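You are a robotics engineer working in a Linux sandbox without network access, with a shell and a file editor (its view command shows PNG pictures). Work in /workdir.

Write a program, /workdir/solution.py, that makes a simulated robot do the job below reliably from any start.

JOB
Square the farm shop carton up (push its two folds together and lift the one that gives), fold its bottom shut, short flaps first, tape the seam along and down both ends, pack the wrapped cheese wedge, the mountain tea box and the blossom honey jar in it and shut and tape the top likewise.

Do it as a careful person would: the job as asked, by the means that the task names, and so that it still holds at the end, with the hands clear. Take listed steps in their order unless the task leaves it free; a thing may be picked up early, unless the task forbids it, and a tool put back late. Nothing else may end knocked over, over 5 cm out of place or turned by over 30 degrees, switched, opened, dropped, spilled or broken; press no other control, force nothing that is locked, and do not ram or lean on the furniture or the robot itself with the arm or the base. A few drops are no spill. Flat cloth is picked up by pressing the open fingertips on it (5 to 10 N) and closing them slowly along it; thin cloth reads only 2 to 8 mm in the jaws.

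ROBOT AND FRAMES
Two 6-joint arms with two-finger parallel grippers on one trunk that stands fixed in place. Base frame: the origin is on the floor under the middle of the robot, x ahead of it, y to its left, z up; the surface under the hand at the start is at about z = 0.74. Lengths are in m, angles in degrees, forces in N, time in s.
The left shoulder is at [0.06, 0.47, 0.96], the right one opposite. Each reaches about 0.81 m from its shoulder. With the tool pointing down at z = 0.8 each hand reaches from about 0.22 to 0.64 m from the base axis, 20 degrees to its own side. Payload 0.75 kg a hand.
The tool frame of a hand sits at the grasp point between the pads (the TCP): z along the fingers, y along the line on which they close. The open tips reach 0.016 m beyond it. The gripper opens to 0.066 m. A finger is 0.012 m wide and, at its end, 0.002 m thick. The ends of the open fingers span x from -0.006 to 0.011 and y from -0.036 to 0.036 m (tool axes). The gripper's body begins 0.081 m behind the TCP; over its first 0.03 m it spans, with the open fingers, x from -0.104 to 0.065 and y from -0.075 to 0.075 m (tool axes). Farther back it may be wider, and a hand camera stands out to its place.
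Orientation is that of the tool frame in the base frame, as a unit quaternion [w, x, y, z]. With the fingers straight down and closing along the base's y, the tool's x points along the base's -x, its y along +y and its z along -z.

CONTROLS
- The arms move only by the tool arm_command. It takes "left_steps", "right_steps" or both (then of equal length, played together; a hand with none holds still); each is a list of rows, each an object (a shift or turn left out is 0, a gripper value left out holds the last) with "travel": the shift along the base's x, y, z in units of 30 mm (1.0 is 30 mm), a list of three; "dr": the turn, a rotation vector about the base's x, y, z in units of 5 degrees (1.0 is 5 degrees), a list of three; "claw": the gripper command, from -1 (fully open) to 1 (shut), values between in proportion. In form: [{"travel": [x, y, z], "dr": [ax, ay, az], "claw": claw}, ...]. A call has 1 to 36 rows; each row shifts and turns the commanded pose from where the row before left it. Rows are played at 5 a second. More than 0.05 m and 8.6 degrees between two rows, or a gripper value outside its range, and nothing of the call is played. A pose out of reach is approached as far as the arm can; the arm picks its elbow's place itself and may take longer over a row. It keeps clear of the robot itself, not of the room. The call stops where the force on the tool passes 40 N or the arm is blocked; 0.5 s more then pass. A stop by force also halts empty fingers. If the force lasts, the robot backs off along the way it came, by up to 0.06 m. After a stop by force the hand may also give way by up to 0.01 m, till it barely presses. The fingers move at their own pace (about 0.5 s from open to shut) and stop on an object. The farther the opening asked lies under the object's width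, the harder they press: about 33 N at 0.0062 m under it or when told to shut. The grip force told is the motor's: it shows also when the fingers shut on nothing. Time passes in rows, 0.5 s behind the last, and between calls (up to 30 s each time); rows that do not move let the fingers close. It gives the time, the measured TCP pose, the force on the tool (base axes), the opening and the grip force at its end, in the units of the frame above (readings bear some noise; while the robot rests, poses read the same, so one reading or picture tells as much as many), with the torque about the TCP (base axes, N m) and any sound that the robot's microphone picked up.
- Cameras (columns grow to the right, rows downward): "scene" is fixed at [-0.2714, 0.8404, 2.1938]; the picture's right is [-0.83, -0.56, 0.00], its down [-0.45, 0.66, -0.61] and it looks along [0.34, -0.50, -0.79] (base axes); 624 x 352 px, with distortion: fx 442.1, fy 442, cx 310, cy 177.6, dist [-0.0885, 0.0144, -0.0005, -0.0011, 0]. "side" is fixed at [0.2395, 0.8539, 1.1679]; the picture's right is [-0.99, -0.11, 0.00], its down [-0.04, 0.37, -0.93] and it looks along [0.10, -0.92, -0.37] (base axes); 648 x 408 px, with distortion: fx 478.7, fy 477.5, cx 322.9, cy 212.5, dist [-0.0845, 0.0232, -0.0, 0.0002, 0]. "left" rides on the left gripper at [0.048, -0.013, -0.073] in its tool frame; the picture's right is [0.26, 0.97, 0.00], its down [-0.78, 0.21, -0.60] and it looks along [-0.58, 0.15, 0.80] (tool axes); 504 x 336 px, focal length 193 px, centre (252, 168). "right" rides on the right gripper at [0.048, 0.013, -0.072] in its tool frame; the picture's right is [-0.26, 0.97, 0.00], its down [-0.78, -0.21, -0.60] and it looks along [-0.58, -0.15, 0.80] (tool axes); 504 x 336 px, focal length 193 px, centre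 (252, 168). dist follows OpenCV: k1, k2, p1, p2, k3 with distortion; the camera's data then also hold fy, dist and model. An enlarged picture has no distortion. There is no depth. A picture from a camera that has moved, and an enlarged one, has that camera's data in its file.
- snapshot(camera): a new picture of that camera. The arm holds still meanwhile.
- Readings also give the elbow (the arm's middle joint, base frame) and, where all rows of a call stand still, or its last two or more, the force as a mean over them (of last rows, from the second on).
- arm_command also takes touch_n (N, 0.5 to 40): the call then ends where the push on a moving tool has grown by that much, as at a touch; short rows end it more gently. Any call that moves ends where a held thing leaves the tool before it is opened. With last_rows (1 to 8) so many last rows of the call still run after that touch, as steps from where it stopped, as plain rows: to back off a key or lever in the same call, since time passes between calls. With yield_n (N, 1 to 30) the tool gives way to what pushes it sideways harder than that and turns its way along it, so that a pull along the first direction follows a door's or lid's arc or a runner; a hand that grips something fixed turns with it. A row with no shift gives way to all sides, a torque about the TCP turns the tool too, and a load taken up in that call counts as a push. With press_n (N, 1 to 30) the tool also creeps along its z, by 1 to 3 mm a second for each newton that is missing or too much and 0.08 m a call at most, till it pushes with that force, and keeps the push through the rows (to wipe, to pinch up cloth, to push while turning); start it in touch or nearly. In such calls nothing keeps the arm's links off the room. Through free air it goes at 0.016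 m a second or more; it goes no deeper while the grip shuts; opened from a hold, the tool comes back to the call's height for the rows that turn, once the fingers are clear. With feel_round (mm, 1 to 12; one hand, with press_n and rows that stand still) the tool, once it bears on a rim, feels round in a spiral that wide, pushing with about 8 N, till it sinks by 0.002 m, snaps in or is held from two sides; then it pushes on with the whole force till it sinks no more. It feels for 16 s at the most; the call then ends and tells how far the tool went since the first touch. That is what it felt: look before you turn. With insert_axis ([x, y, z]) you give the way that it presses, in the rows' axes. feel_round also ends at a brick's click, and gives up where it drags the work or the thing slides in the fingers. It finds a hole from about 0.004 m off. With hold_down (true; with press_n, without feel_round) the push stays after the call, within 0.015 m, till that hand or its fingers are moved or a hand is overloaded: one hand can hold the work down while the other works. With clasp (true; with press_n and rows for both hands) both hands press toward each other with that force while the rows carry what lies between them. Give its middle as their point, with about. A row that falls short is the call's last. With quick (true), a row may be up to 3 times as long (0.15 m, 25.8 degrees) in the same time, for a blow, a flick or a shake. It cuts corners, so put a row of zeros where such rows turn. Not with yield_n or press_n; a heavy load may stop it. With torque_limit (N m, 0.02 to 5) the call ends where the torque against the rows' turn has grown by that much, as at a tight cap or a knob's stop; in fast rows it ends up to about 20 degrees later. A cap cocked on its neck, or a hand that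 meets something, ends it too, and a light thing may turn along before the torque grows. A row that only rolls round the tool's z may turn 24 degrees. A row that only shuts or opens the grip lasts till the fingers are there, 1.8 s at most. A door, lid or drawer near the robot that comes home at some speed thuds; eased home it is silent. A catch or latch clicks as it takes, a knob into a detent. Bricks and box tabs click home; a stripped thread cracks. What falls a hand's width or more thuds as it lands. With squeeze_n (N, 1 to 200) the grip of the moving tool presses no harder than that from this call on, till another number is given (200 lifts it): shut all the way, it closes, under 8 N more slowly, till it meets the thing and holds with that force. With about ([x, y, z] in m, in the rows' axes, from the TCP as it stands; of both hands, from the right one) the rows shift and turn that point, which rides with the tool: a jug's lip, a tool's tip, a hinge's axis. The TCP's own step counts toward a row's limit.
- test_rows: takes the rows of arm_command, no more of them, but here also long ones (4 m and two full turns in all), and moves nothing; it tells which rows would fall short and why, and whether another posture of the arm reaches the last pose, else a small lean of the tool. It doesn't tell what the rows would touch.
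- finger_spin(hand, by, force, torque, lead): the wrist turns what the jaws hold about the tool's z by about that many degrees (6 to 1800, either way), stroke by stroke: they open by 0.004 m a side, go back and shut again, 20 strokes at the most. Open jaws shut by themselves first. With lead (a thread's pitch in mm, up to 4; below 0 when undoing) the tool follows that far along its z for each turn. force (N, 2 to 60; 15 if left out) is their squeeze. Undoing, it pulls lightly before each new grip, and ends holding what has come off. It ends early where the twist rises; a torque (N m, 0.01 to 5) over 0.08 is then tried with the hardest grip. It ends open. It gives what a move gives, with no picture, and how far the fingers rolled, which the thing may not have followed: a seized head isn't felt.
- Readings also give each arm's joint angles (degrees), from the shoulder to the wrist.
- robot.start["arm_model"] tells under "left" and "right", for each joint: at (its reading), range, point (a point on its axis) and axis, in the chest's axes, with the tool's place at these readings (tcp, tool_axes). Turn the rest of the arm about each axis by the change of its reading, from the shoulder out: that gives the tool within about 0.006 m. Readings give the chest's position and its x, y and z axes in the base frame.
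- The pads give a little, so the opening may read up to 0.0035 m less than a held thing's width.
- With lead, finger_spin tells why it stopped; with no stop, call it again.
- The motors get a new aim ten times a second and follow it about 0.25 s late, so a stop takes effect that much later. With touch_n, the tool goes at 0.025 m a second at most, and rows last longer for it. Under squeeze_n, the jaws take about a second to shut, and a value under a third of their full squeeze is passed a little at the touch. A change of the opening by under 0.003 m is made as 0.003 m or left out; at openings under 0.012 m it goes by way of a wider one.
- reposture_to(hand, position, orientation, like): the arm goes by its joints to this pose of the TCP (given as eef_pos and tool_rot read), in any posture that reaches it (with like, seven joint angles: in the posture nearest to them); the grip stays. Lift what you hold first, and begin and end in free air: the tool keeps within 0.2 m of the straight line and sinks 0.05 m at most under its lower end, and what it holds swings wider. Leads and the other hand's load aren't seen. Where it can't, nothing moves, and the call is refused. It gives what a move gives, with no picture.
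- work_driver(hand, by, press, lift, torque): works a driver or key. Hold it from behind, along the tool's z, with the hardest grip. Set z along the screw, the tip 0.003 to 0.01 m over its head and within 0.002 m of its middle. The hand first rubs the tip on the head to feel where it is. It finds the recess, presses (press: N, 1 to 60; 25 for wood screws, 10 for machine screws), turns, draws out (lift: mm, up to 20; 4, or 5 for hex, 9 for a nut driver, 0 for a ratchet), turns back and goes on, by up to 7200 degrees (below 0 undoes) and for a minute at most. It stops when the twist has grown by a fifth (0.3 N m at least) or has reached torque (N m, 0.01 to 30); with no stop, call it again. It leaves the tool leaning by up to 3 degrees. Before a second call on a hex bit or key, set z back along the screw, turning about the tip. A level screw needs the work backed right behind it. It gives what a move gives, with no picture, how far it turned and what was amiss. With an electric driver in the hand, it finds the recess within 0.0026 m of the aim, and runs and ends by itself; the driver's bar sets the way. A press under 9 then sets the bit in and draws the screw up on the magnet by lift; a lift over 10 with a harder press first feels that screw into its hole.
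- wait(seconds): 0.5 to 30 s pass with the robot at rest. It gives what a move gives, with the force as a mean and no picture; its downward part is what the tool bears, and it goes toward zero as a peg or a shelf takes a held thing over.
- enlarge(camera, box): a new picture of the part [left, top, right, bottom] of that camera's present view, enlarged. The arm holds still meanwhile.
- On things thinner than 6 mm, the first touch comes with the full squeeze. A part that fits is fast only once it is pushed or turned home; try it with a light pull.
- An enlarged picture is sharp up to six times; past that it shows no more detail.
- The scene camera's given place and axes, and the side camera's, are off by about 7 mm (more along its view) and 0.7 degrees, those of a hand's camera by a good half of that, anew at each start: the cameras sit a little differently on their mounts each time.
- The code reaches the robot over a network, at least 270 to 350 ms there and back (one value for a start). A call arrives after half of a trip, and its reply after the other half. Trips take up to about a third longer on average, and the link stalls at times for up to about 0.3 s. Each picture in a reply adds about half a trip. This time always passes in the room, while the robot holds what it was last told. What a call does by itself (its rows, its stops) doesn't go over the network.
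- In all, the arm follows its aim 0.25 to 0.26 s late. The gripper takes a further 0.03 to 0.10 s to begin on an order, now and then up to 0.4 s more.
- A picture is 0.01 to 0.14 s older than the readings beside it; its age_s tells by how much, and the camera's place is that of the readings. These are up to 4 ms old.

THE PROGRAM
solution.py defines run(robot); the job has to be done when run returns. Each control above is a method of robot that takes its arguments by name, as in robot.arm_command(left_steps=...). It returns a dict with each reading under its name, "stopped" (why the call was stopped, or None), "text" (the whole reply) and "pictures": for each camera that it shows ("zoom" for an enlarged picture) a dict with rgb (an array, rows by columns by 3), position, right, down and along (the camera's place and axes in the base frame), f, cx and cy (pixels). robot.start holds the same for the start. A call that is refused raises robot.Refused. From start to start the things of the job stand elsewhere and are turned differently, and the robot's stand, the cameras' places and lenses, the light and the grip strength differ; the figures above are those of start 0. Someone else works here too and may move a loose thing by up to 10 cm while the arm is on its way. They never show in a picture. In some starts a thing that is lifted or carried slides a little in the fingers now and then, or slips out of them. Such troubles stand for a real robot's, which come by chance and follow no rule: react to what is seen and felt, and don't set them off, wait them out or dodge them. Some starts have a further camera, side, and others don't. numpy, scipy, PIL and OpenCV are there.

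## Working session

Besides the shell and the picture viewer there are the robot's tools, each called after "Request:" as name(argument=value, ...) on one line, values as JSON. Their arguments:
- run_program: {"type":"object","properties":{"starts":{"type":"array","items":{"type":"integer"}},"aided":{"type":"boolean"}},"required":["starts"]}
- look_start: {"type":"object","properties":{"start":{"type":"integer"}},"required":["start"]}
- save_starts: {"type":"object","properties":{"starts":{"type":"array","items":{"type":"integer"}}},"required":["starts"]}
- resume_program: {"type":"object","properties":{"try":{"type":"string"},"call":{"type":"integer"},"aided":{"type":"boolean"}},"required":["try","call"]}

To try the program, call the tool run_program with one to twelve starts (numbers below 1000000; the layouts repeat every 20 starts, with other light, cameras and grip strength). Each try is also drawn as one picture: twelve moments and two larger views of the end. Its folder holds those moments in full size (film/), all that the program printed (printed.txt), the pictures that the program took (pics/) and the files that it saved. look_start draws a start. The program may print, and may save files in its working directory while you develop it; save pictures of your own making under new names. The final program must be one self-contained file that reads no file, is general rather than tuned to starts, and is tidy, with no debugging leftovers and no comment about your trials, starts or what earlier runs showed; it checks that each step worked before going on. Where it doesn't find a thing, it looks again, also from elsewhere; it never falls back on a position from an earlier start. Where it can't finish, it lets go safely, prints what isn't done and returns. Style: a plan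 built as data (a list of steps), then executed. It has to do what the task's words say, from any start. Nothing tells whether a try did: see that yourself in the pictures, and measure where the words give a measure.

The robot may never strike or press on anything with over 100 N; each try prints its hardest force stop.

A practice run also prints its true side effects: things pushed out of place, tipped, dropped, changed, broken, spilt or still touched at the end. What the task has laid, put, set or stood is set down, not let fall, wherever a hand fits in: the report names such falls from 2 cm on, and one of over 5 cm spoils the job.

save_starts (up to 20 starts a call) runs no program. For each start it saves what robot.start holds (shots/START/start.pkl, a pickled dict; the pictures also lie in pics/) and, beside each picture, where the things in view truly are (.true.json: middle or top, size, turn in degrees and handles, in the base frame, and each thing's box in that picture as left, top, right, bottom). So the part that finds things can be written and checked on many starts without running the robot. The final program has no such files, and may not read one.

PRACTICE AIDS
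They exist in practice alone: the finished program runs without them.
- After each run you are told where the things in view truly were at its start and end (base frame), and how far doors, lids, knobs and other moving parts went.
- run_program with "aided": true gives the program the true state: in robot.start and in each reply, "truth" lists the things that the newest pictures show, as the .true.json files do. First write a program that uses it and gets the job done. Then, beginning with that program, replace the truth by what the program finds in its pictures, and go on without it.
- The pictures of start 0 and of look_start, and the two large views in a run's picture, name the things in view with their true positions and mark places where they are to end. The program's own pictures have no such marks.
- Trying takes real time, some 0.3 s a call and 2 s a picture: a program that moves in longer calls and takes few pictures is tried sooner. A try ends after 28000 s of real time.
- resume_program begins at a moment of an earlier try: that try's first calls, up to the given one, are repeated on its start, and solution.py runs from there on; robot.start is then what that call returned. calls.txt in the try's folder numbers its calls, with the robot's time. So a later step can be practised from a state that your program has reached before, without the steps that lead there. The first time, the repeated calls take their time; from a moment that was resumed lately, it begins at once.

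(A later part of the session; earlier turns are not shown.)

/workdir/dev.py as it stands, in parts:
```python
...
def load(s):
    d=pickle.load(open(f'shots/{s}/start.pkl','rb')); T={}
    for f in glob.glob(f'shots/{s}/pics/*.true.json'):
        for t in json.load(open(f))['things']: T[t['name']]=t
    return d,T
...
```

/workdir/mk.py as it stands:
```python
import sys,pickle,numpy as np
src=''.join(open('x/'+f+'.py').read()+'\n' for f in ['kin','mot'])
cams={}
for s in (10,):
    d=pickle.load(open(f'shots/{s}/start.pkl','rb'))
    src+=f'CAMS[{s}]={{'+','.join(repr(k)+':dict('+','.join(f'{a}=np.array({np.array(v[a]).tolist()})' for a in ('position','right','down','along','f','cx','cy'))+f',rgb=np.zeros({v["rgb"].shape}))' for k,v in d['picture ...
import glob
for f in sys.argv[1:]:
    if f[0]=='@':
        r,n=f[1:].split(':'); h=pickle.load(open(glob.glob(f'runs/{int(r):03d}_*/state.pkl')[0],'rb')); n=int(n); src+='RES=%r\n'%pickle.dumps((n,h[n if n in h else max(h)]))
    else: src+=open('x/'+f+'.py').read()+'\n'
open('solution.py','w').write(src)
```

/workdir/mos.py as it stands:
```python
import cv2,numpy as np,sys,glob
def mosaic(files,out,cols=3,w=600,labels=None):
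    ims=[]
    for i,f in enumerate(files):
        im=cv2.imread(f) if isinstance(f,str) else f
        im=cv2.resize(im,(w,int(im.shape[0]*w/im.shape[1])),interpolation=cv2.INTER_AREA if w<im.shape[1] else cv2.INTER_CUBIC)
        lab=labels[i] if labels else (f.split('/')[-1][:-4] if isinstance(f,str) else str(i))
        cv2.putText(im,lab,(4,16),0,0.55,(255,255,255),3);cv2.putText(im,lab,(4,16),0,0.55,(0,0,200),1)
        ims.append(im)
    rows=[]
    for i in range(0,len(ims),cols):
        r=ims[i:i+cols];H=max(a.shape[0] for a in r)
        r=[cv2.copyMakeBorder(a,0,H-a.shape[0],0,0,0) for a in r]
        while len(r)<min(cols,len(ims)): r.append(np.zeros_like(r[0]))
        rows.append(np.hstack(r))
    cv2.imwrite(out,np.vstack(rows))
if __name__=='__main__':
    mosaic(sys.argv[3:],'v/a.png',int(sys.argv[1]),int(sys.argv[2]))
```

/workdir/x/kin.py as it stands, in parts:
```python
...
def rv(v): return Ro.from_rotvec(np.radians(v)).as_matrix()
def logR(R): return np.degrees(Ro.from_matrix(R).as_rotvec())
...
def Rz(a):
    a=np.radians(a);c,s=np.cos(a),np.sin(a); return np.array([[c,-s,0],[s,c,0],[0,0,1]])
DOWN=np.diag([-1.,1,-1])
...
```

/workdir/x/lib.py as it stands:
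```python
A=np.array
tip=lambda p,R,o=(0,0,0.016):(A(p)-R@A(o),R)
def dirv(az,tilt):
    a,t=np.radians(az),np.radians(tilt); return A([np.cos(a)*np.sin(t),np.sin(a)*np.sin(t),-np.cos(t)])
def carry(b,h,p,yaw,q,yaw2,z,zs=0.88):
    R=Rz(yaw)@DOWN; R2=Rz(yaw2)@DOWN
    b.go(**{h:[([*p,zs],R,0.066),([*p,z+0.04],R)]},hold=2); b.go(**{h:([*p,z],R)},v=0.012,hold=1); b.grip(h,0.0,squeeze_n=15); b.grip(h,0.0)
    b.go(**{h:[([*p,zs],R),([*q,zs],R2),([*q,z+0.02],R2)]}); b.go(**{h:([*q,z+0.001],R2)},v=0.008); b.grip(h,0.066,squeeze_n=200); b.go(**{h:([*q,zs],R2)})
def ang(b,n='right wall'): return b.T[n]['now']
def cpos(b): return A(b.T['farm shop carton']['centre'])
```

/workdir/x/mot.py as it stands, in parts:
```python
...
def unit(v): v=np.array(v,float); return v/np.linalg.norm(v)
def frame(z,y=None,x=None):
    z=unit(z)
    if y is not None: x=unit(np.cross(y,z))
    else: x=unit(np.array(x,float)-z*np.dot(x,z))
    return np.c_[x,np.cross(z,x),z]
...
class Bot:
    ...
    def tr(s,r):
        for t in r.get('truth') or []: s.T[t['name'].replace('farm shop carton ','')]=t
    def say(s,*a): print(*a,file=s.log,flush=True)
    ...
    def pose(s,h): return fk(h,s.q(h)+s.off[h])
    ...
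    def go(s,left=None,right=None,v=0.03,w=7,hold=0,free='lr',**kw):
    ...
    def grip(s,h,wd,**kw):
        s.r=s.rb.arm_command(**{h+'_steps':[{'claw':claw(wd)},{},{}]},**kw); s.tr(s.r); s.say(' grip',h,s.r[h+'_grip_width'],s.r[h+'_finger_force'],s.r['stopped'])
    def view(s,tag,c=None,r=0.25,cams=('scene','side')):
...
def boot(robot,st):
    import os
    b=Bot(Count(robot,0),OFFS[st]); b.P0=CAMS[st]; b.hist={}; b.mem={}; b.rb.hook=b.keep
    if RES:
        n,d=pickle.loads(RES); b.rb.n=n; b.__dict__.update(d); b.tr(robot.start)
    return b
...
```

View /workdir/v/a.png

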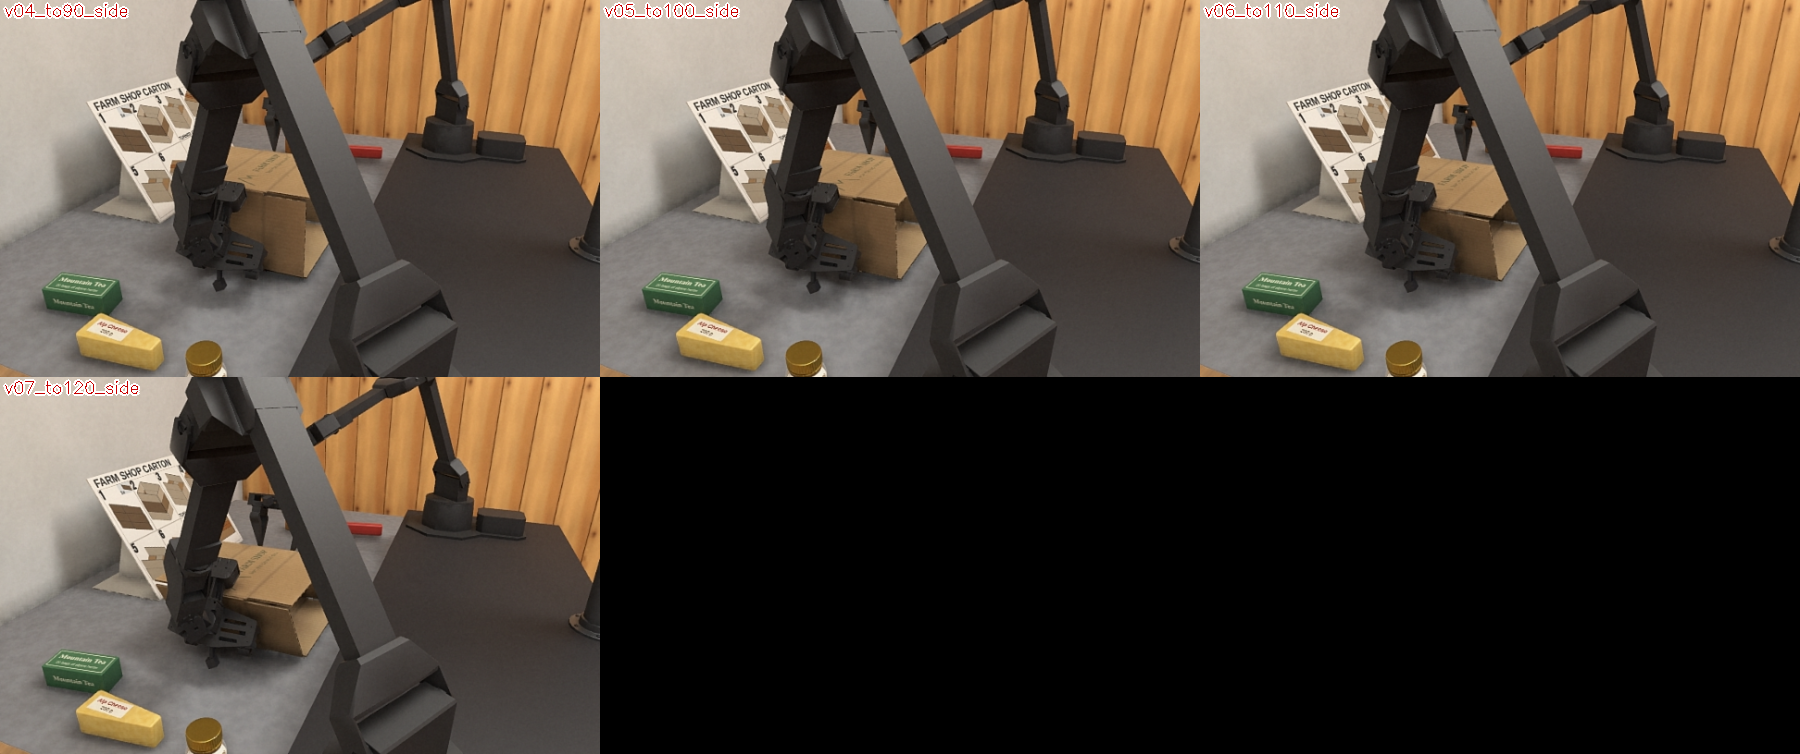

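```bash
cd /workdir
ls runs/009_start1 runs/008_start2 | head -60
```

```text
runs/008_start2:
calls.txt
film
film.png
lag.pkl
log.txt
pics
printed.txt
solution.py

runs/009_start1:
calls.txt
film
film.png
lag.pkl
log.txt
pics
printed.txt
solution.py
```

```bash
cd /workdir; cat > x/e7.py <<'E'
def gun(b):
    g=b.T['red tape gun']; return {k:v for k,v in g.items() if k not in('box','name')}
def run(robot):
    b=boot(robot,10); b.go(right=([0.33,-0.5,0.95],DOWN)); b.view('g',cams=('right',)); b.say(gun(b))
    g=b.T['red tape gun']; G=Rz(g['yaw']); c=A(g['centre'])
    if G[0,0]<0: G=Rz(g['yaw']+180)
    p=c+G@[-0.055,-0.0175,0]; p[2]=0.762; R=G@DOWN
    b.go(right=[(p+[0,0,0.08],R),(p+[0,0,0.04],R)],hold=2); b.view('pre',cams=('right',))
    b.go(right=(p,R),v=0.01,hold=1); b.grip('right',0.0); b.view('grip',cams=('right',)); b.say(gun(b))
    b.r=robot.wait(seconds=1); b.say(b.r['text'])
    b.go(right=(p+[0,0,0.1],R),v=0.01,hold=3,free=''); b.view('up',cams=('right','scene')); b.say(gun(b),b.r['right_moment'])
    p=A([0.35,-0.2,1.0])
    b.go(right=(p,Rz(90)@DOWN),hold=3,free=''); b.view('mid',p,cams=('right','scene','side')); b.say(gun(b),b.r['right_moment'])
    for el in (20,60,100):
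        R=frame([1,0,0],x=[0,-np.cos(np.radians(el)),np.sin(np.radians(el))])
        b.go(right=(p+[0.05,0,0],R),hold=3,free=''); b.view('el%d'%el,p,cams=('right','scene','side')); b.say(gun(b),b.r['right_moment'])
E
python3 mk.py lib e7
```

```text
(no output)
```

Request:
run_program(starts=[10], aided=true)

```text
start 10: the program ran to its end; ended at 36 s after 27 calls; force stops 0; side effects: parcel gun is still touched; picture: runs/015_start10/film.png
truly, at the start (base frame, m): farm shop carton middle [0.375, -0.125, 0.742], turned -90.0 degrees; wrapped cheese wedge middle [0.377, 0.276, 0.76], turned -153.0 degrees; farm shop carton inside top [0.33, -0.125, 0.818], turned -90.0 degrees; mountain tea box middle [0.527, 0.107, 0.76], turned -171.0 degrees; blossom honey jar middle [0.384, 0.109, 0.771], turned -175.0 degrees; farm shop carton left bottom flap middle [0.29, -0.09, 0.748], turned to 0.0 degrees (shut 90.0, open 0.0); farm shop carton left wall middle [0.375, -0.09, 0.748], turned to 2.0 degrees (shut 90.0, open 0.0); farm shop carton front bottom flap middle [0.286, -0.125, 0.742], turned to 0.0 degrees (shut 90.0, open 0.0); farm shop carton left top flap middle [0.46, -0.09, 0.748], turned to 0.0 degrees (shut 90.0, open 0.0); farm shop carton front top flap middle [0.464, -0.125, 0.742], turned to 0.0 degrees (shut 90.0, open 0.0); farm shop carton back bottom flap middle [0.286, -0.275, 0.751], turned to 0.0 degrees (shut 90.0, open 0.0); farm shop carton back wall middle [0.375, -0.275, 0.751], turned to 178.0 degrees (shut 90.0, open 0.0); farm shop carton right bottom flap middle [0.29, -0.31, 0.744], turned to -0.0 degrees (shut 90.0, open 0.0); farm shop carton right wall middle [0.375, -0.31, 0.744], turned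 to 2.0 degrees (shut 90.0, open 0.0); farm shop carton back top flap middle [0.464, -0.275, 0.751], turned to 0.0 degrees (shut 90.0, open 0.0); farm shop carton right top flap middle [0.46, -0.31, 0.744], turned to -0.0 degrees (shut 90.0, open 0.0)
truly, at the end (base frame, m): farm shop carton middle [0.325, -0.093, 0.742], turned -71.0 degrees; wrapped cheese wedge middle [0.377, 0.276, 0.76], turned -153.0 degrees; farm shop carton inside top [0.283, -0.107, 0.819], turned -71.0 degrees; mountain tea box middle [0.527, 0.107, 0.76], turned -171.0 degrees; blossom honey jar middle [0.384, 0.109, 0.771], turned -175.0 degrees; red tape gun middle [0.407, -0.238, 0.931], turned -31.0 degrees; farm shop carton back wall middle [0.373, -0.235, 0.751], turned to 178.0 degrees (shut 90.0, open 0.0); farm shop carton back top flap middle [0.458, -0.206, 0.751], turned to 0.2 degrees (shut 90.0, open 0.0); farm shop carton right wall middle [0.385, -0.268, 0.744], turned to 2.0 degrees (shut 90.0, open 0.0); farm shop carton right top flap middle [0.465, -0.241, 0.744], turned to -0.0 degrees (shut 90.0, open 0.0); farm shop carton back bottom flap middle [0.289, -0.263, 0.751], turned to 0.0 degrees (shut 90.0, open 0.0); farm shop carton right bottom flap middle [0.304, -0.295, 0.744], turned to 0.0 degrees (shut 90.0, open 0.0); farm shop carton front top flap middle [0.41, -0.064, 0.742], turned to 0.0 degrees (shut 90.0, open 0.0); farm shop carton left wall middle [0.314, -0.059, 0.748], turned to 2.0 degrees (shut 90.0, open 0.0); farm shop carton left top flap middle [0.395, -0.032, 0.748], turned to 0.0 degrees (shut 90.0, open 0.0); farm shop carton front bottom flap middle [0.241, -0.121, 0.742], turned to -0.0 degrees (shut 90.0, open 0.0)
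truly, parts that move: farm shop carton left bottom flap turns from 90 (shut) to 0 (open) degrees: 0 at the start, 0 to 0 on the way, 0 at the end; farm shop carton left wall turns from 90 (shut) to 0 (open) degrees: 2 at the start, 2 to 2 on the way, 2 at the end; farm shop carton front bottom flap turns from 90 (shut) to 0 (open) degrees: 0 at the start, 0 to 0 on the way, -0 at the end; farm shop carton left top flap turns from 90 (shut) to 0 (open) degrees: 0 at the start, 0 to 0 on the way, 0 at the end; farm shop carton front top flap turns from 90 (shut) to 0 (open) degrees: 0 at the start, 0 to 0 on the way, 0 at the end; farm shop carton back bottom flap turns from 90 (shut) to 0 (open) degrees: 0 at the start, 0 to 0 on the way, 0 at the end; farm shop carton back wall turns from 90 (shut) to 0 (open) degrees: 178 at the start, 178 to 178 on the way, 178 at the end; farm shop carton right bottom flap turns from 90 (shut) to 0 (open) degrees: -0 at the start, -0 to -0 on the way, 0 at the end
```

```bash
cd /workdir; cut -c1-230 runs/015_start10/log.txt | tail -50; python3 mos.py 4 500 runs/015_start10/v*.png
```

```text
 c1 r [ 0.329 -0.499  0.951] e [-1.2  1.5  1. ] [ 0.2 -0.   0. ] F [1. 0. 4.] w 0.066 q [ -5 -13 125  -4  69  -8]
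# g c2 [0.375, -0.125, 0.742] -90.0 0 rw=2
{'centre': [0.394, -0.536, 0.769], 'size': [0.307, 0.125, 0.058], 'yaw': 10.0, 'tilt': 0, 'foot_top_z': [0.74, 0.798], 'handles': [[0.305, -0.569, 0.769]]}
 c3 r [ 0.341 -0.564  0.801] e [-1.5 -1.5 -1. ] [ 0.2  0.5 -0. ] F [ 2. -1.  4.] w 0.066 q [-18  12 131  -4  39 -30]
# pre c4 [0.375, -0.125, 0.742] -90.0 0 rw=2
 c5 r [ 0.342 -0.562  0.763] e [-0.7  0.9  0.8] [0.3 0.2 0. ] F [ 3. -0.  4.] w 0.066 q [-17  19 132  -4  31 -30]
 grip right 0.0217 22.7 None
# grip c7 [0.375, -0.125, 0.742] -90.0 0 rw=2
{'centre': [0.394, -0.537, 0.769], 'size': [0.307, 0.125, 0.058], 'yaw': 11.0, 'tilt': 0, 'foot_top_z': [0.74, 0.798], 'handles': [[0.305, -0.572, 0.769]]}
clock: 12.8
left_eef_pos: [0.3135, 0.1634, 1.0846]
left_tool_rot: [-0.004, 0.002, 1.0, 0.007]
left_wrist_force: [1.0, 0.2, -0.5]
left_mean force: [-0.17, 0.57, -0.15]
left_moment: [-0.05, 0.0, 0.02]
left_grip_width: 0.066
left_finger_force: 0.1
left_joint angles: [50.5, 8.5, 0.0, 74.5, -0.1, 97.9, 50.2]
left_elbow: [0.126, 0.3899, 1.2481]
right_eef_pos: [0.3363, -0.5622, 0.7635]
right_tool_rot: [-0.021, -0.145, 0.989, -0.008]
right_wrist_force: [1.6, -0.2, 5.5]
right_mean force: [2.02, -0.67, 5.97]
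right_moment: [0.02, 0.33, 0.0]
right_grip_width: 0.0217
right_finger_force: 23.7
right_joint angles: [-17.1, 18.6, 0.0, 132.5, -3.8, 30.8, -30.6]
right_elbow: [0.205, -0.515, 1.2248]
chest position: [0.0001, 0.0002, 0.9601]
chest axes: [[1.0, 0.0, 0.0001], [0.0, 1.0, -0.0001], [-0.0001, 0.0001, 1.0]]
 c8 r [ 0.342 -0.563  0.86 ] e [-0.5 -0.6 -2.1] [-0.1  0.5  0.6] F [  1.   0. -10.] w 0.0217 q [-17   2 128  -5  51 -30]
# up c10 [0.375, -0.125, 0.742] -90.0 0 rw=2
{'centre': [0.394, -0.54, 0.834], 'size': [0.307, 0.125, 0.058], 'yaw': 10.0, 'tilt': 28, 'foot_top_z': [0.736, 0.932], 'handles': [[0.316, -0.572, 0.878]]} [-0.2, -0.11, 0.05]
 c11 r [ 0.35  -0.201  0.993] e [-0.1 -1.3 -6.6] [-0.7  0.4  0.1] F [-6. -7. -7.] w 0.0221 q [ 44   8  92  -5  82 -49]
# mid c14 [0.325, -0.093, 0.742] -71.0 0 rw=2
{'centre': [0.33, -0.156, 0.947], 'size': [0.307, 0.125, 0.058], 'yaw': 86.0, 'tilt': 52, 'foot_top_z': [0.803, 1.091], 'handles': [[0.343, -0.213, 1.022]]} [-0.08, -0.26, 0.02]
 c15 r [ 0.401 -0.203  0.992] e [ 1.3 -3.3 -7.7] [-2.   0.8  0.3] F [1. 0. 0.] w 0.0219 q [  63   13  131 -117   75   34]
# el20 c18 [0.325, -0.093, 0.742] -71.0 0 rw=2
{'centre': [0.445, -0.169, 0.957], 'size': [0.307, 0.125, 0.058], 'yaw': 37.0, 'tilt': 111, 'foot_top_z': [0.849, 1.065], 'handles': [[0.372, -0.215, 0.998]]} [-0.24, 0.57, 0.03]
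 c19 r [ 0.401 -0.205  0.991] e [ 0.7 -4.7 -9.4] [-2.2  1.3 -0.2] F [-0. -1. -1.] w 0.0221 q [  63   13  131 -117   75   -7]
# el60 c22 [0.325, -0.093, 0.742] -71.0 0 rw=2
{'centre': [0.411, -0.195, 0.926], 'size': [0.307, 0.125, 0.058], 'yaw': 54.0, 'tilt': 109, 'foot_top_z': [0.76, 1.091], 'handles': [[0.38, -0.221, 1.012]]} [-0.1, 0.21, -0.08]
 c23 r [ 0.4   -0.204  0.99 ] e [-0.5 -4.1 -9.8] [-0.7  1.3 -0.2] F [-2. -1. -5.] w 0.0217 q [  63   13  131 -116   75  -45]
# el100 c26 [0.325, -0.093, 0.742] -71.0 0 rw=2
{'centre': [0.407, -0.238, 0.931], 'size': [0.307, 0.125, 0.058], 'yaw': -31.0, 'tilt': 104, 'foot_top_z': [0.765, 1.096], 'handles': [[0.38, -0.206, 1.016]]} [0.2, -0.23, -0.1]
```

View /workdir/v/a.png

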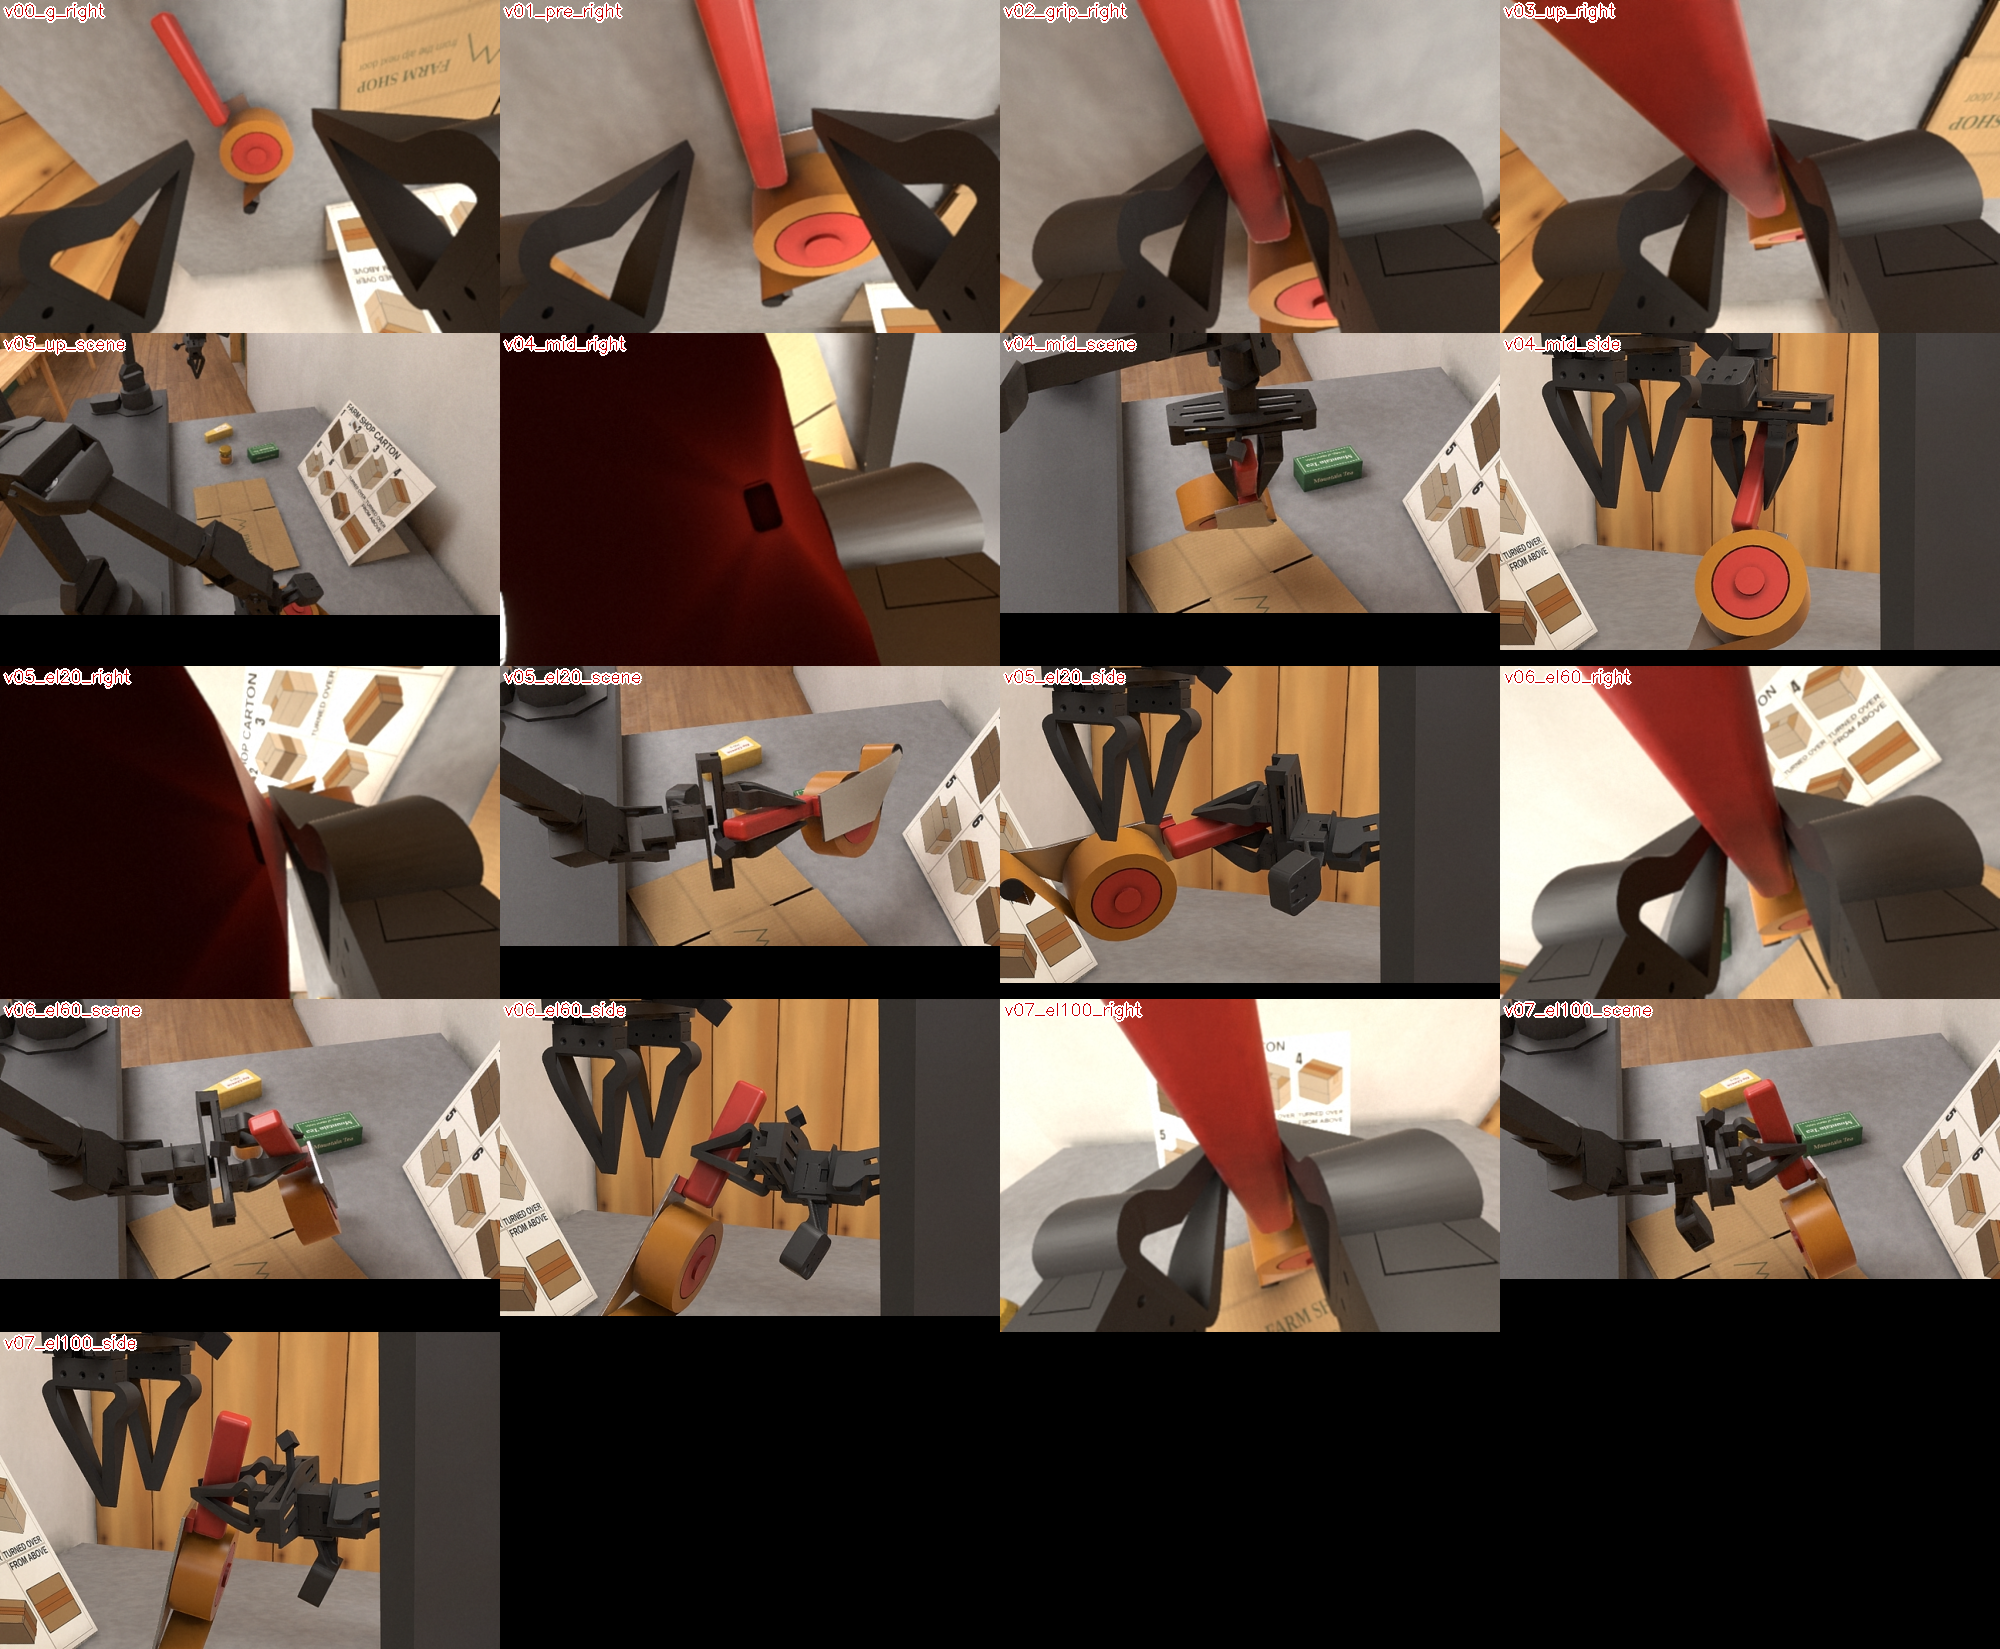

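```bash
cd /workdir
cat >> x/lib.py <<'E'
from scipy.optimize import least_squares
ROLLER=A([0.142,-0.052,0])
def gunpose(b,R0):
    g=b.T['red tape gun']; c=A(g['centre']); hv=A(g['handles'][0])-c
    def f(w):
        R=rv(w)@R0; a=np.radians(g['yaw'])
        return [*((R@[-0.0934,-0.017,0]-hv)/0.0007),(np.degrees(np.arccos(np.clip(R[2,2],-1,1)))-g['tilt'])/0.4,(R[0,0]*np.sin(a)-R[1,0]*np.cos(a))/0.008,*(w/50)]
    return c,rv(least_squares(f,np.zeros(3)).x)@R0
def inhand(b,h='right'):
    b.r=b.rb.snapshot(camera=h); b.tr(b.r); p,R=b.pose(h)
    c,G=gunpose(b,R@b.mem['G']); b.mem['G']=R.T@G; b.mem['r']=R.T@(c+G@ROLLER-p)
    b.say('   gun c%d'%b.rb.n,'roller',c+G@ROLLER,'grip',G.T@(p-c),'rel',logR(b.mem['G']@b.mem['G0'].T).round(0),'M',b.r[h+'_moment'],'w',b.r[h+'_grip_width'],[k for k in b.T if 'tape' in k and 'gun' not in k])
    return c,G
def gunR(t,psi):
    t=unit(t); n=A([0,0,1.]); a=np.radians(psi); X=-(np.cos(a)*t+np.sin(a)*n); Z=np.cross(n,t); return np.c_[X,np.cross(Z,X),Z]
def gunat(b,p,t,psi):
    R=gunR(t,psi)@b.mem['G'].T; return A(p)-R@b.mem['r'],R
E
cat > x/e7.py <<'E'
def run(robot):
    b=boot(robot,10); b.go(right=([0.33,-0.5,0.95],DOWN)); b.view('g',cams=('right',))
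    g=b.T['red tape gun']; G=Rz(g['yaw']); c=A(g['centre'])
    p=c+G@[-0.045,-0.0175,0]; p[2]=0.759; R=G@Rz(180)@DOWN
    b.go(right=[(p+[0,0,0.15],Rz(-90)@DOWN),(p+[0,0,0.1],R),(p+[0,0,0.04],R)],hold=2)
    b.go(right=(p,R),v=0.01,hold=1); b.grip('right',0.0)
    b.mem['G']=b.mem['G0']=R.T@G; inhand(b)
    b.go(right=(p+[0,0,0.05],R),v=0.01,hold=3,free=''); inhand(b)
    b.go(right=(p+[0.04,0,0.15],R),v=0.01,hold=3,free=''); inhand(b)
    b.go(right=(p+[0.08,0,0.25],R),v=0.015,hold=3,free=''); inhand(b); b.view('up',cams=('right',))
    b.mem['G']=b.mem['G0']; b.mem['r']=b.mem['G0']@(ROLLER-[-0.045,-0.0175,-0.01])
    R1=Rz(-90)@R; R2=gunR([-1,0,0],90)@b.mem['G0'].T
    b.go(right=(A([0.45,-0.35,1.03]),Rz(80)@R),w=5,hold=1,free=''); inhand(b)
    b.go(right=(A([0.45,-0.25,1.03]),R2),w=5,hold=3,free=''); inhand(b); b.view('hang',[0.45,-0.25,0.95],cams=('right','scene','side'))
    RL=frame(dirv(-60,30),y=[1,0.5,0])
    b.go(left=[tip([0.375,-0.05,0.88],RL)+(0,),tip([0.375,-0.05,0.76],RL)]); b.go(left=tip([0.375,-0.05,0.742],RL),v=0.005,free='')
    b.go(right=gunat(b,[0.48,-0.22,0.79],[-1,0,0],80),v=0.015,hold=2); inhand(b); b.view('pre',[0.45,-0.22,0.8],0.15,cams=('right','scene','side'))
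E
python3 mk.py lib e7
```

```text
(no output)
```

Request:
run_program(starts=[10], aided=true)

```text
start 10: the program crashed; ended at 15 s after 6 calls; force stops 0; side effects: parcel gun is still touched; picture: runs/016_start10/film.png
truly, at the start (base frame, m): farm shop carton middle [0.375, -0.125, 0.742], turned -90.0 degrees; wrapped cheese wedge middle [0.377, 0.276, 0.76], turned -153.0 degrees; farm shop carton inside top [0.33, -0.125, 0.818], turned -90.0 degrees; mountain tea box middle [0.527, 0.107, 0.76], turned -171.0 degrees; blossom honey jar middle [0.384, 0.109, 0.771], turned -175.0 degrees; farm shop carton left bottom flap middle [0.29, -0.09, 0.748], turned to 0.0 degrees (shut 90.0, open 0.0); farm shop carton left wall middle [0.375, -0.09, 0.748], turned to 2.0 degrees (shut 90.0, open 0.0); farm shop carton front bottom flap middle [0.286, -0.125, 0.742], turned to 0.0 degrees (shut 90.0, open 0.0); farm shop carton left top flap middle [0.46, -0.09, 0.748], turned to 0.0 degrees (shut 90.0, open 0.0); farm shop carton front top flap middle [0.464, -0.125, 0.742], turned to 0.0 degrees (shut 90.0, open 0.0); farm shop carton back bottom flap middle [0.286, -0.275, 0.751], turned to 0.0 degrees (shut 90.0, open 0.0); farm shop carton back wall middle [0.375, -0.275, 0.751], turned to 178.0 degrees (shut 90.0, open 0.0); farm shop carton right bottom flap middle [0.29, -0.31, 0.744], turned to -0.0 degrees (shut 90.0, open 0.0); farm shop carton right wall middle [0.375, -0.31, 0.744], turned to 2.0 degrees (shut 90.0, open 0.0); farm shop carton back top flap middle [0.464, -0.275, 0.751], turned to 0.0 degrees (shut 90.0, open 0.0); farm shop carton right top flap middle [0.46, -0.31, 0.744], turned to -0.0 degrees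 (shut 90.0, open 0.0)
truly, at the end (base frame, m): farm shop carton middle [0.375, -0.125, 0.742], turned -90.0 degrees; wrapped cheese wedge middle [0.377, 0.276, 0.76], turned -153.0 degrees; farm shop carton inside top [0.33, -0.125, 0.818], turned -90.0 degrees; mountain tea box middle [0.527, 0.107, 0.76], turned -171.0 degrees; blossom honey jar middle [0.384, 0.109, 0.771], turned -175.0 degrees; red tape gun middle [0.394, -0.538, 0.769], turned 11.0 degrees; farm shop carton right bottom flap middle [0.29, -0.31, 0.744], turned to -0.0 degrees (shut 90.0, open 0.0); farm shop carton right top flap middle [0.46, -0.31, 0.744], turned to -0.0 degrees (shut 90.0, open 0.0); farm shop carton back wall middle [0.375, -0.275, 0.751], turned to 178.0 degrees (shut 90.0, open 0.0); farm shop carton back bottom flap middle [0.286, -0.275, 0.751], turned to 0.0 degrees (shut 90.0, open 0.0); farm shop carton back top flap middle [0.464, -0.275, 0.751], turned to 0.0 degrees (shut 90.0, open 0.0); farm shop carton left bottom flap middle [0.29, -0.09, 0.748], turned to 0.0 degrees (shut 90.0, open 0.0); farm shop carton left wall middle [0.375, -0.09, 0.748], turned to 2.0 degrees (shut 90.0, open 0.0); farm shop carton front bottom flap middle [0.286, -0.125, 0.742], turned to 0.0 degrees (shut 90.0, open 0.0); farm shop carton left top flap middle [0.46, -0.09, 0.748], turned to 0.0 degrees (shut 90.0, open 0.0)
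truly, parts that move: farm shop carton left bottom flap turns from 90 (shut) to 0 (open) degrees: 0 at the start, 0 to 0 on the way, 0 at the end; farm shop carton left wall turns from 90 (shut) to 0 (open) degrees: 2 at the start, 2 to 2 on the way, 2 at the end; farm shop carton front bottom flap turns from 90 (shut) to 0 (open) degrees: 0 at the start, 0 to 0 on the way, 0 at the end; farm shop carton left top flap turns from 90 (shut) to 0 (open) degrees: 0 at the start, 0 to 0 on the way, 0 at the end; farm shop carton front top flap turns from 90 (shut) to 0 (open) degrees: 0 at the start, 0 to 0 on the way, 0 at the end; farm shop carton back bottom flap turns from 90 (shut) to 0 (open) degrees: 0 at the start, 0 to 0 on the way, 0 at the end; farm shop carton back wall turns from 90 (shut) to 0 (open) degrees: 178 at the start, 178 to 178 on the way, 178 at the end; farm shop carton right bottom flap turns from 90 (shut) to 0 (open) degrees: -0 at the start, -0 to -0 on the way, -0 at the end
Traceback (most recent call last):
  File "solution.py", line 168, in run
    b.mem['G']=b.mem['G0']=R.T@G; inhand(b)
                                  ~~~~~~^^^
  File "solution.py", line 153, in inhand
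    b.r=b.rb.snapshot(camera=h); b.tr(b.r); p,R=b.pose(h)
                                                ~~~~~~^^^
  File "solution.py", line 77, in pose
    def pose(s,h): return fk(h,s.q(h)+s.off[h])
                               ~~~^^^
  File "solution.py", line 76, in q
    q=joints(s.r,h); k=ik(h,*s.read(h),q); return k if k is not None and np.abs(k-q).max()<0.3 else q
  File "solution.py", line 20, in joints
    def joints(r,h): return np.delete(np.array(r[h+'_joint angles'],float),2)*SG[h]
                                               ~^^^^^^^^^^^^^^^^^^^
KeyError: 'right_joint angles'
```

```bash
cd /workdir; cut -c1-170 runs/016_start10/log.txt | tail -50; python3 mos.py 4 500 runs/016_start10/v*.png
```

```text
 c1 r [ 0.329 -0.499  0.951] e [-1.2  1.5  1. ] [ 0.2 -0.   0. ] F [1. 0. 4.] w 0.066 q [ -5 -13 125  -4  69  -8]
# g c2 [0.375, -0.125, 0.742] -90.0 0 rw=2
 c3 r [ 0.35  -0.561  0.798] e [-2.2 -0.3 -0.8] [-0.   0.8 -0.2] F [ 2. -0.  4.] w 0.066 q [-16  13 130  -5  39 151]
 c4 r [ 0.352 -0.561  0.76 ] e [-1.1 -0.1  1. ] [-0.2  0.2 -0.2] F [ 2. -1.  4.] w 0.066 q [-16  20 130  -5  31 152]
 grip right 0.0217 22.9 None
```

View /workdir/v/a.png

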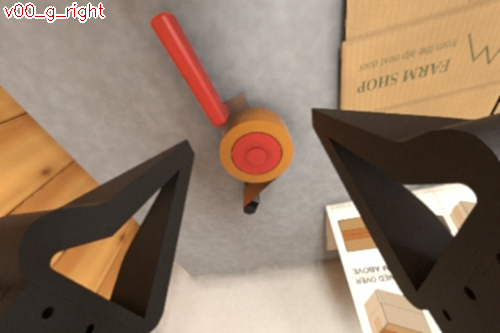

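```bash
cd /workdir; sed -i 's/b.r=b.rb.snapshot(camera=h); b.tr(b.r); p,R/b.tr(b.rb.snapshot(camera=h)); p,R/' x/lib.py
cat > dry.py <<'E'
import sys,os,runpy,pickle,numpy as np
from dev import load
d,T=load(10); G=runpy.run_path('solution.py'); os.makedirs('/tmp/dry',exist_ok=True); os.chdir('/tmp/dry')
class Rb:
    Refused=ValueError
    def __init__(s):
        s.r=dict(d,truth=list(T.values()),stopped=None)
        if G.get('RES'):
            st=pickle.loads(G['RES'])[1]; s.r['truth']=list(st['T'].values())
            for h in('left','right'): s.set(h,*st['cmd'][h],st['aim'][h])
        s.start=dict(s.r)
    def set(s,h,p,R,near):
        q=G['ik'](h,p,R,near); assert q is not None,(h,p)
        s.r[h+'_eef_pos']=p; s.r[h+'_tool_rot']=G['R2q'](R); s.r[h+'_joint angles']=np.insert(q*G['SG'][h],2,0)
    def arm_command(s,**k):
        for h in('left','right'):
            for row in k.get(h+'_steps',[]):
                s.set(h,np.array(s.r[h+'_eef_pos'])+0.03*np.array(row.get('travel',[0,0,0])),G['rv'](5*np.array(row.get('dr',[0,0,0])))@G['q2R'](s.r[h+'_tool_rot']),G['joints'](s.r,h))
        return dict(s.r)
    def wait(s,**k): return dict(s.r)
    def snapshot(s,camera): return {'pictures':d['pictures']}
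    def enlarge(s,camera,box): return {'pictures':{'zoom':d['pictures'][camera]}}
try: G['run'](Rb())
finally:
    for l in open('log.txt'):
        if ' q [' in l: print(l.split(' e [')[0],l.split(' q ')[1],end='')
        elif 'LIMIT' in l: print(l,end='')
E
python3 mk.py lib e7; python3 dry.py 2>&1 | tail -30
```

```text
 c1 r [ 0.329 -0.502  0.944] [ -5 -12 126  -5  68  -8]
Traceback (most recent call last):
  File "/workdir/dry.py", line 23, in <module>
    try: G['run'](Rb())
         ~~~~~~~~^^^^^^
  File "solution.py", line 164, in run
    g=b.T['red tape gun']; G=Rz(g['yaw']); c=A(g['centre'])
      ~~~^^^^^^^^^^^^^^^^
KeyError: 'red tape gun'
```

```bash
cd /workdir; sed -i "s/^d,T=load(10);/d,T=load(10); T['red tape gun']={'name':'red tape gun','centre':[0.394,-0.536,0.769],'yaw':10.0,'tilt':0,'handles':[[0.305,-0.569,0.769]]};/" dry.py
sed -i "s/^    b.tr(b.rb.snapshot(camera=h)); p,R=b.pose(h)/&\n    if not hasattr(b.rb.rb,'enlarge') or b.rb.rb.Refused is ValueError: b.mem['r']=b.mem['G']@(ROLLER-[-0.045,-0.0175,-0.01]); return/" x/lib.py
python3 mk.py lib e7; python3 dry.py 2>&1 | tail -30
```

```text
 c1 r [ 0.329 -0.502  0.944] [ -5 -12 126  -5  68  -8]
 c3 r [ 0.35  -0.561  0.795] [-17  14 130  -4  38 151]
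 c4 r [ 0.351 -0.561  0.757] [-16  20 131  -4  31 151]
 c7 r [ 0.36  -0.564  0.817] [-16  10 129  -4  41 151]
 c9 r [ 0.399 -0.561  0.919] [-14   3 113  -4  63 153]
 c11 r [ 0.437 -0.561  1.013] [-12   5  92  -4  83 155]
 c14 r [ 0.454 -0.349  1.034] [ 18  10  82  -4  89 105]
 c17 r [ 0.453 -0.249  1.034] [   4   20  108   88   90 -131]
 c22 l [ 0.37  -0.045  0.77 ] [-58  47  79  -2  24   4]
 c23 l [ 0.372 -0.046  0.757] [-58  49  79  -3  22   5]
 c24 r [ 0.486 -0.208  0.985] [   9   31  100   92   86 -145]
```

Request:
run_program(starts=[10], aided=true)

```text
start 10: the program ran to its end; ended at 51 s after 28 calls; force stops 0; side effects: parcel left is still touched; parcel gun is still touched; picture: runs/017_start10/film.png
truly, at the start (base frame, m): farm shop carton middle [0.375, -0.125, 0.742], turned -90.0 degrees; wrapped cheese wedge middle [0.377, 0.276, 0.76], turned -153.0 degrees; farm shop carton inside top [0.33, -0.125, 0.818], turned -90.0 degrees; mountain tea box middle [0.527, 0.107, 0.76], turned -171.0 degrees; blossom honey jar middle [0.384, 0.109, 0.771], turned -175.0 degrees; farm shop carton left bottom flap middle [0.29, -0.09, 0.748], turned to 0.0 degrees (shut 90.0, open 0.0); farm shop carton left wall middle [0.375, -0.09, 0.748], turned to 2.0 degrees (shut 90.0, open 0.0); farm shop carton front bottom flap middle [0.286, -0.125, 0.742], turned to 0.0 degrees (shut 90.0, open 0.0); farm shop carton left top flap middle [0.46, -0.09, 0.748], turned to 0.0 degrees (shut 90.0, open 0.0); farm shop carton front top flap middle [0.464, -0.125, 0.742], turned to 0.0 degrees (shut 90.0, open 0.0); farm shop carton back bottom flap middle [0.286, -0.275, 0.751], turned to 0.0 degrees (shut 90.0, open 0.0);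 farm shop carton back wall middle [0.375, -0.275, 0.751], turned to 178.0 degrees (shut 90.0, open 0.0); farm shop carton right bottom flap middle [0.29, -0.31, 0.744], turned to -0.0 degrees (shut 90.0, open 0.0); farm shop carton right wall middle [0.375, -0.31, 0.744], turned to 2.0 degrees (shut 90.0, open 0.0); farm shop carton back top flap middle [0.464, -0.275, 0.751], turned to 0.0 degrees (shut 90.0, open 0.0); farm shop carton right top flap middle [0.46, -0.31, 0.744], turned to -0.0 degrees (shut 90.0, open 0.0)
truly, at the end (base frame, m): farm shop carton middle [0.379, -0.132, 0.742], turned -91.0 degrees; wrapped cheese wedge middle [0.377, 0.276, 0.76], turned -153.0 degrees; farm shop carton inside top [0.334, -0.132, 0.818], turned -91.0 degrees; mountain tea box middle [0.527, 0.107, 0.76], turned -171.0 degrees; blossom honey jar middle [0.384, 0.109, 0.771], turned -175.0 degrees; farm shop carton left wall middle [0.379, -0.097, 0.748], turned to 2.0 degrees (shut 90.0, open 0.0); red tape gun middle [0.508, -0.223, 0.928], turned -11.0 degrees; farm shop carton left bottom flap middle [0.294, -0.096, 0.748], turned to 0.0 degrees (shut 90.0, open 0.0); farm shop carton left top flap middle [0.464, -0.098, 0.748], turned to 0.0 degrees (shut 90.0, open 0.0); farm shop carton front bottom flap middle [0.29, -0.132, 0.742], turned to 0.0 degrees (shut 90.0, open 0.0); farm shop carton front top flap middle [0.468, -0.133, 0.742], turned to 0.0 degrees (shut 90.0, open 0.0); farm shop carton back wall middle [0.377, -0.282, 0.751], turned to 178.0 degrees (shut 90.0, open 0.0); farm shop carton back top flap middle [0.466, -0.283, 0.751], turned to 0.0 degrees (shut 90.0, open 0.0); farm shop carton back bottom flap middle [0.289, -0.281, 0.751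], turned to 0.0 degrees (shut 90.0, open 0.0); farm shop carton right top flap middle [0.462, -0.318, 0.744], turned to -0.0 degrees (shut 90.0, open 0.0); farm shop carton right wall middle [0.377, -0.318, 0.744], turned to 2.0 degrees (shut 90.0, open 0.0)
truly, parts that move: farm shop carton left bottom flap turns from 90 (shut) to 0 (open) degrees: 0 at the start, 0 to 0 on the way, 0 at the end; farm shop carton left wall turns from 90 (shut) to 0 (open) degrees: 2 at the start, 2 to 2 on the way, 2 at the end; farm shop carton front bottom flap turns from 90 (shut) to 0 (open) degrees: 0 at the start, 0 to 0 on the way, 0 at the end; farm shop carton left top flap turns from 90 (shut) to 0 (open) degrees: 0 at the start, 0 to 0 on the way, 0 at the end; farm shop carton front top flap turns from 90 (shut) to 0 (open) degrees: 0 at the start, 0 to 0 on the way, 0 at the end; farm shop carton back bottom flap turns from 90 (shut) to 0 (open) degrees: 0 at the start, 0 to 0 on the way, 0 at the end; farm shop carton back wall turns from 90 (shut) to 0 (open) degrees: 178 at the start, 178 to 178 on the way, 178 at the end; farm shop carton right bottom flap turns from 90 (shut) to 0 (open) degrees: -0 at the start, -0 to -0 on the way, -0 at the end
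```

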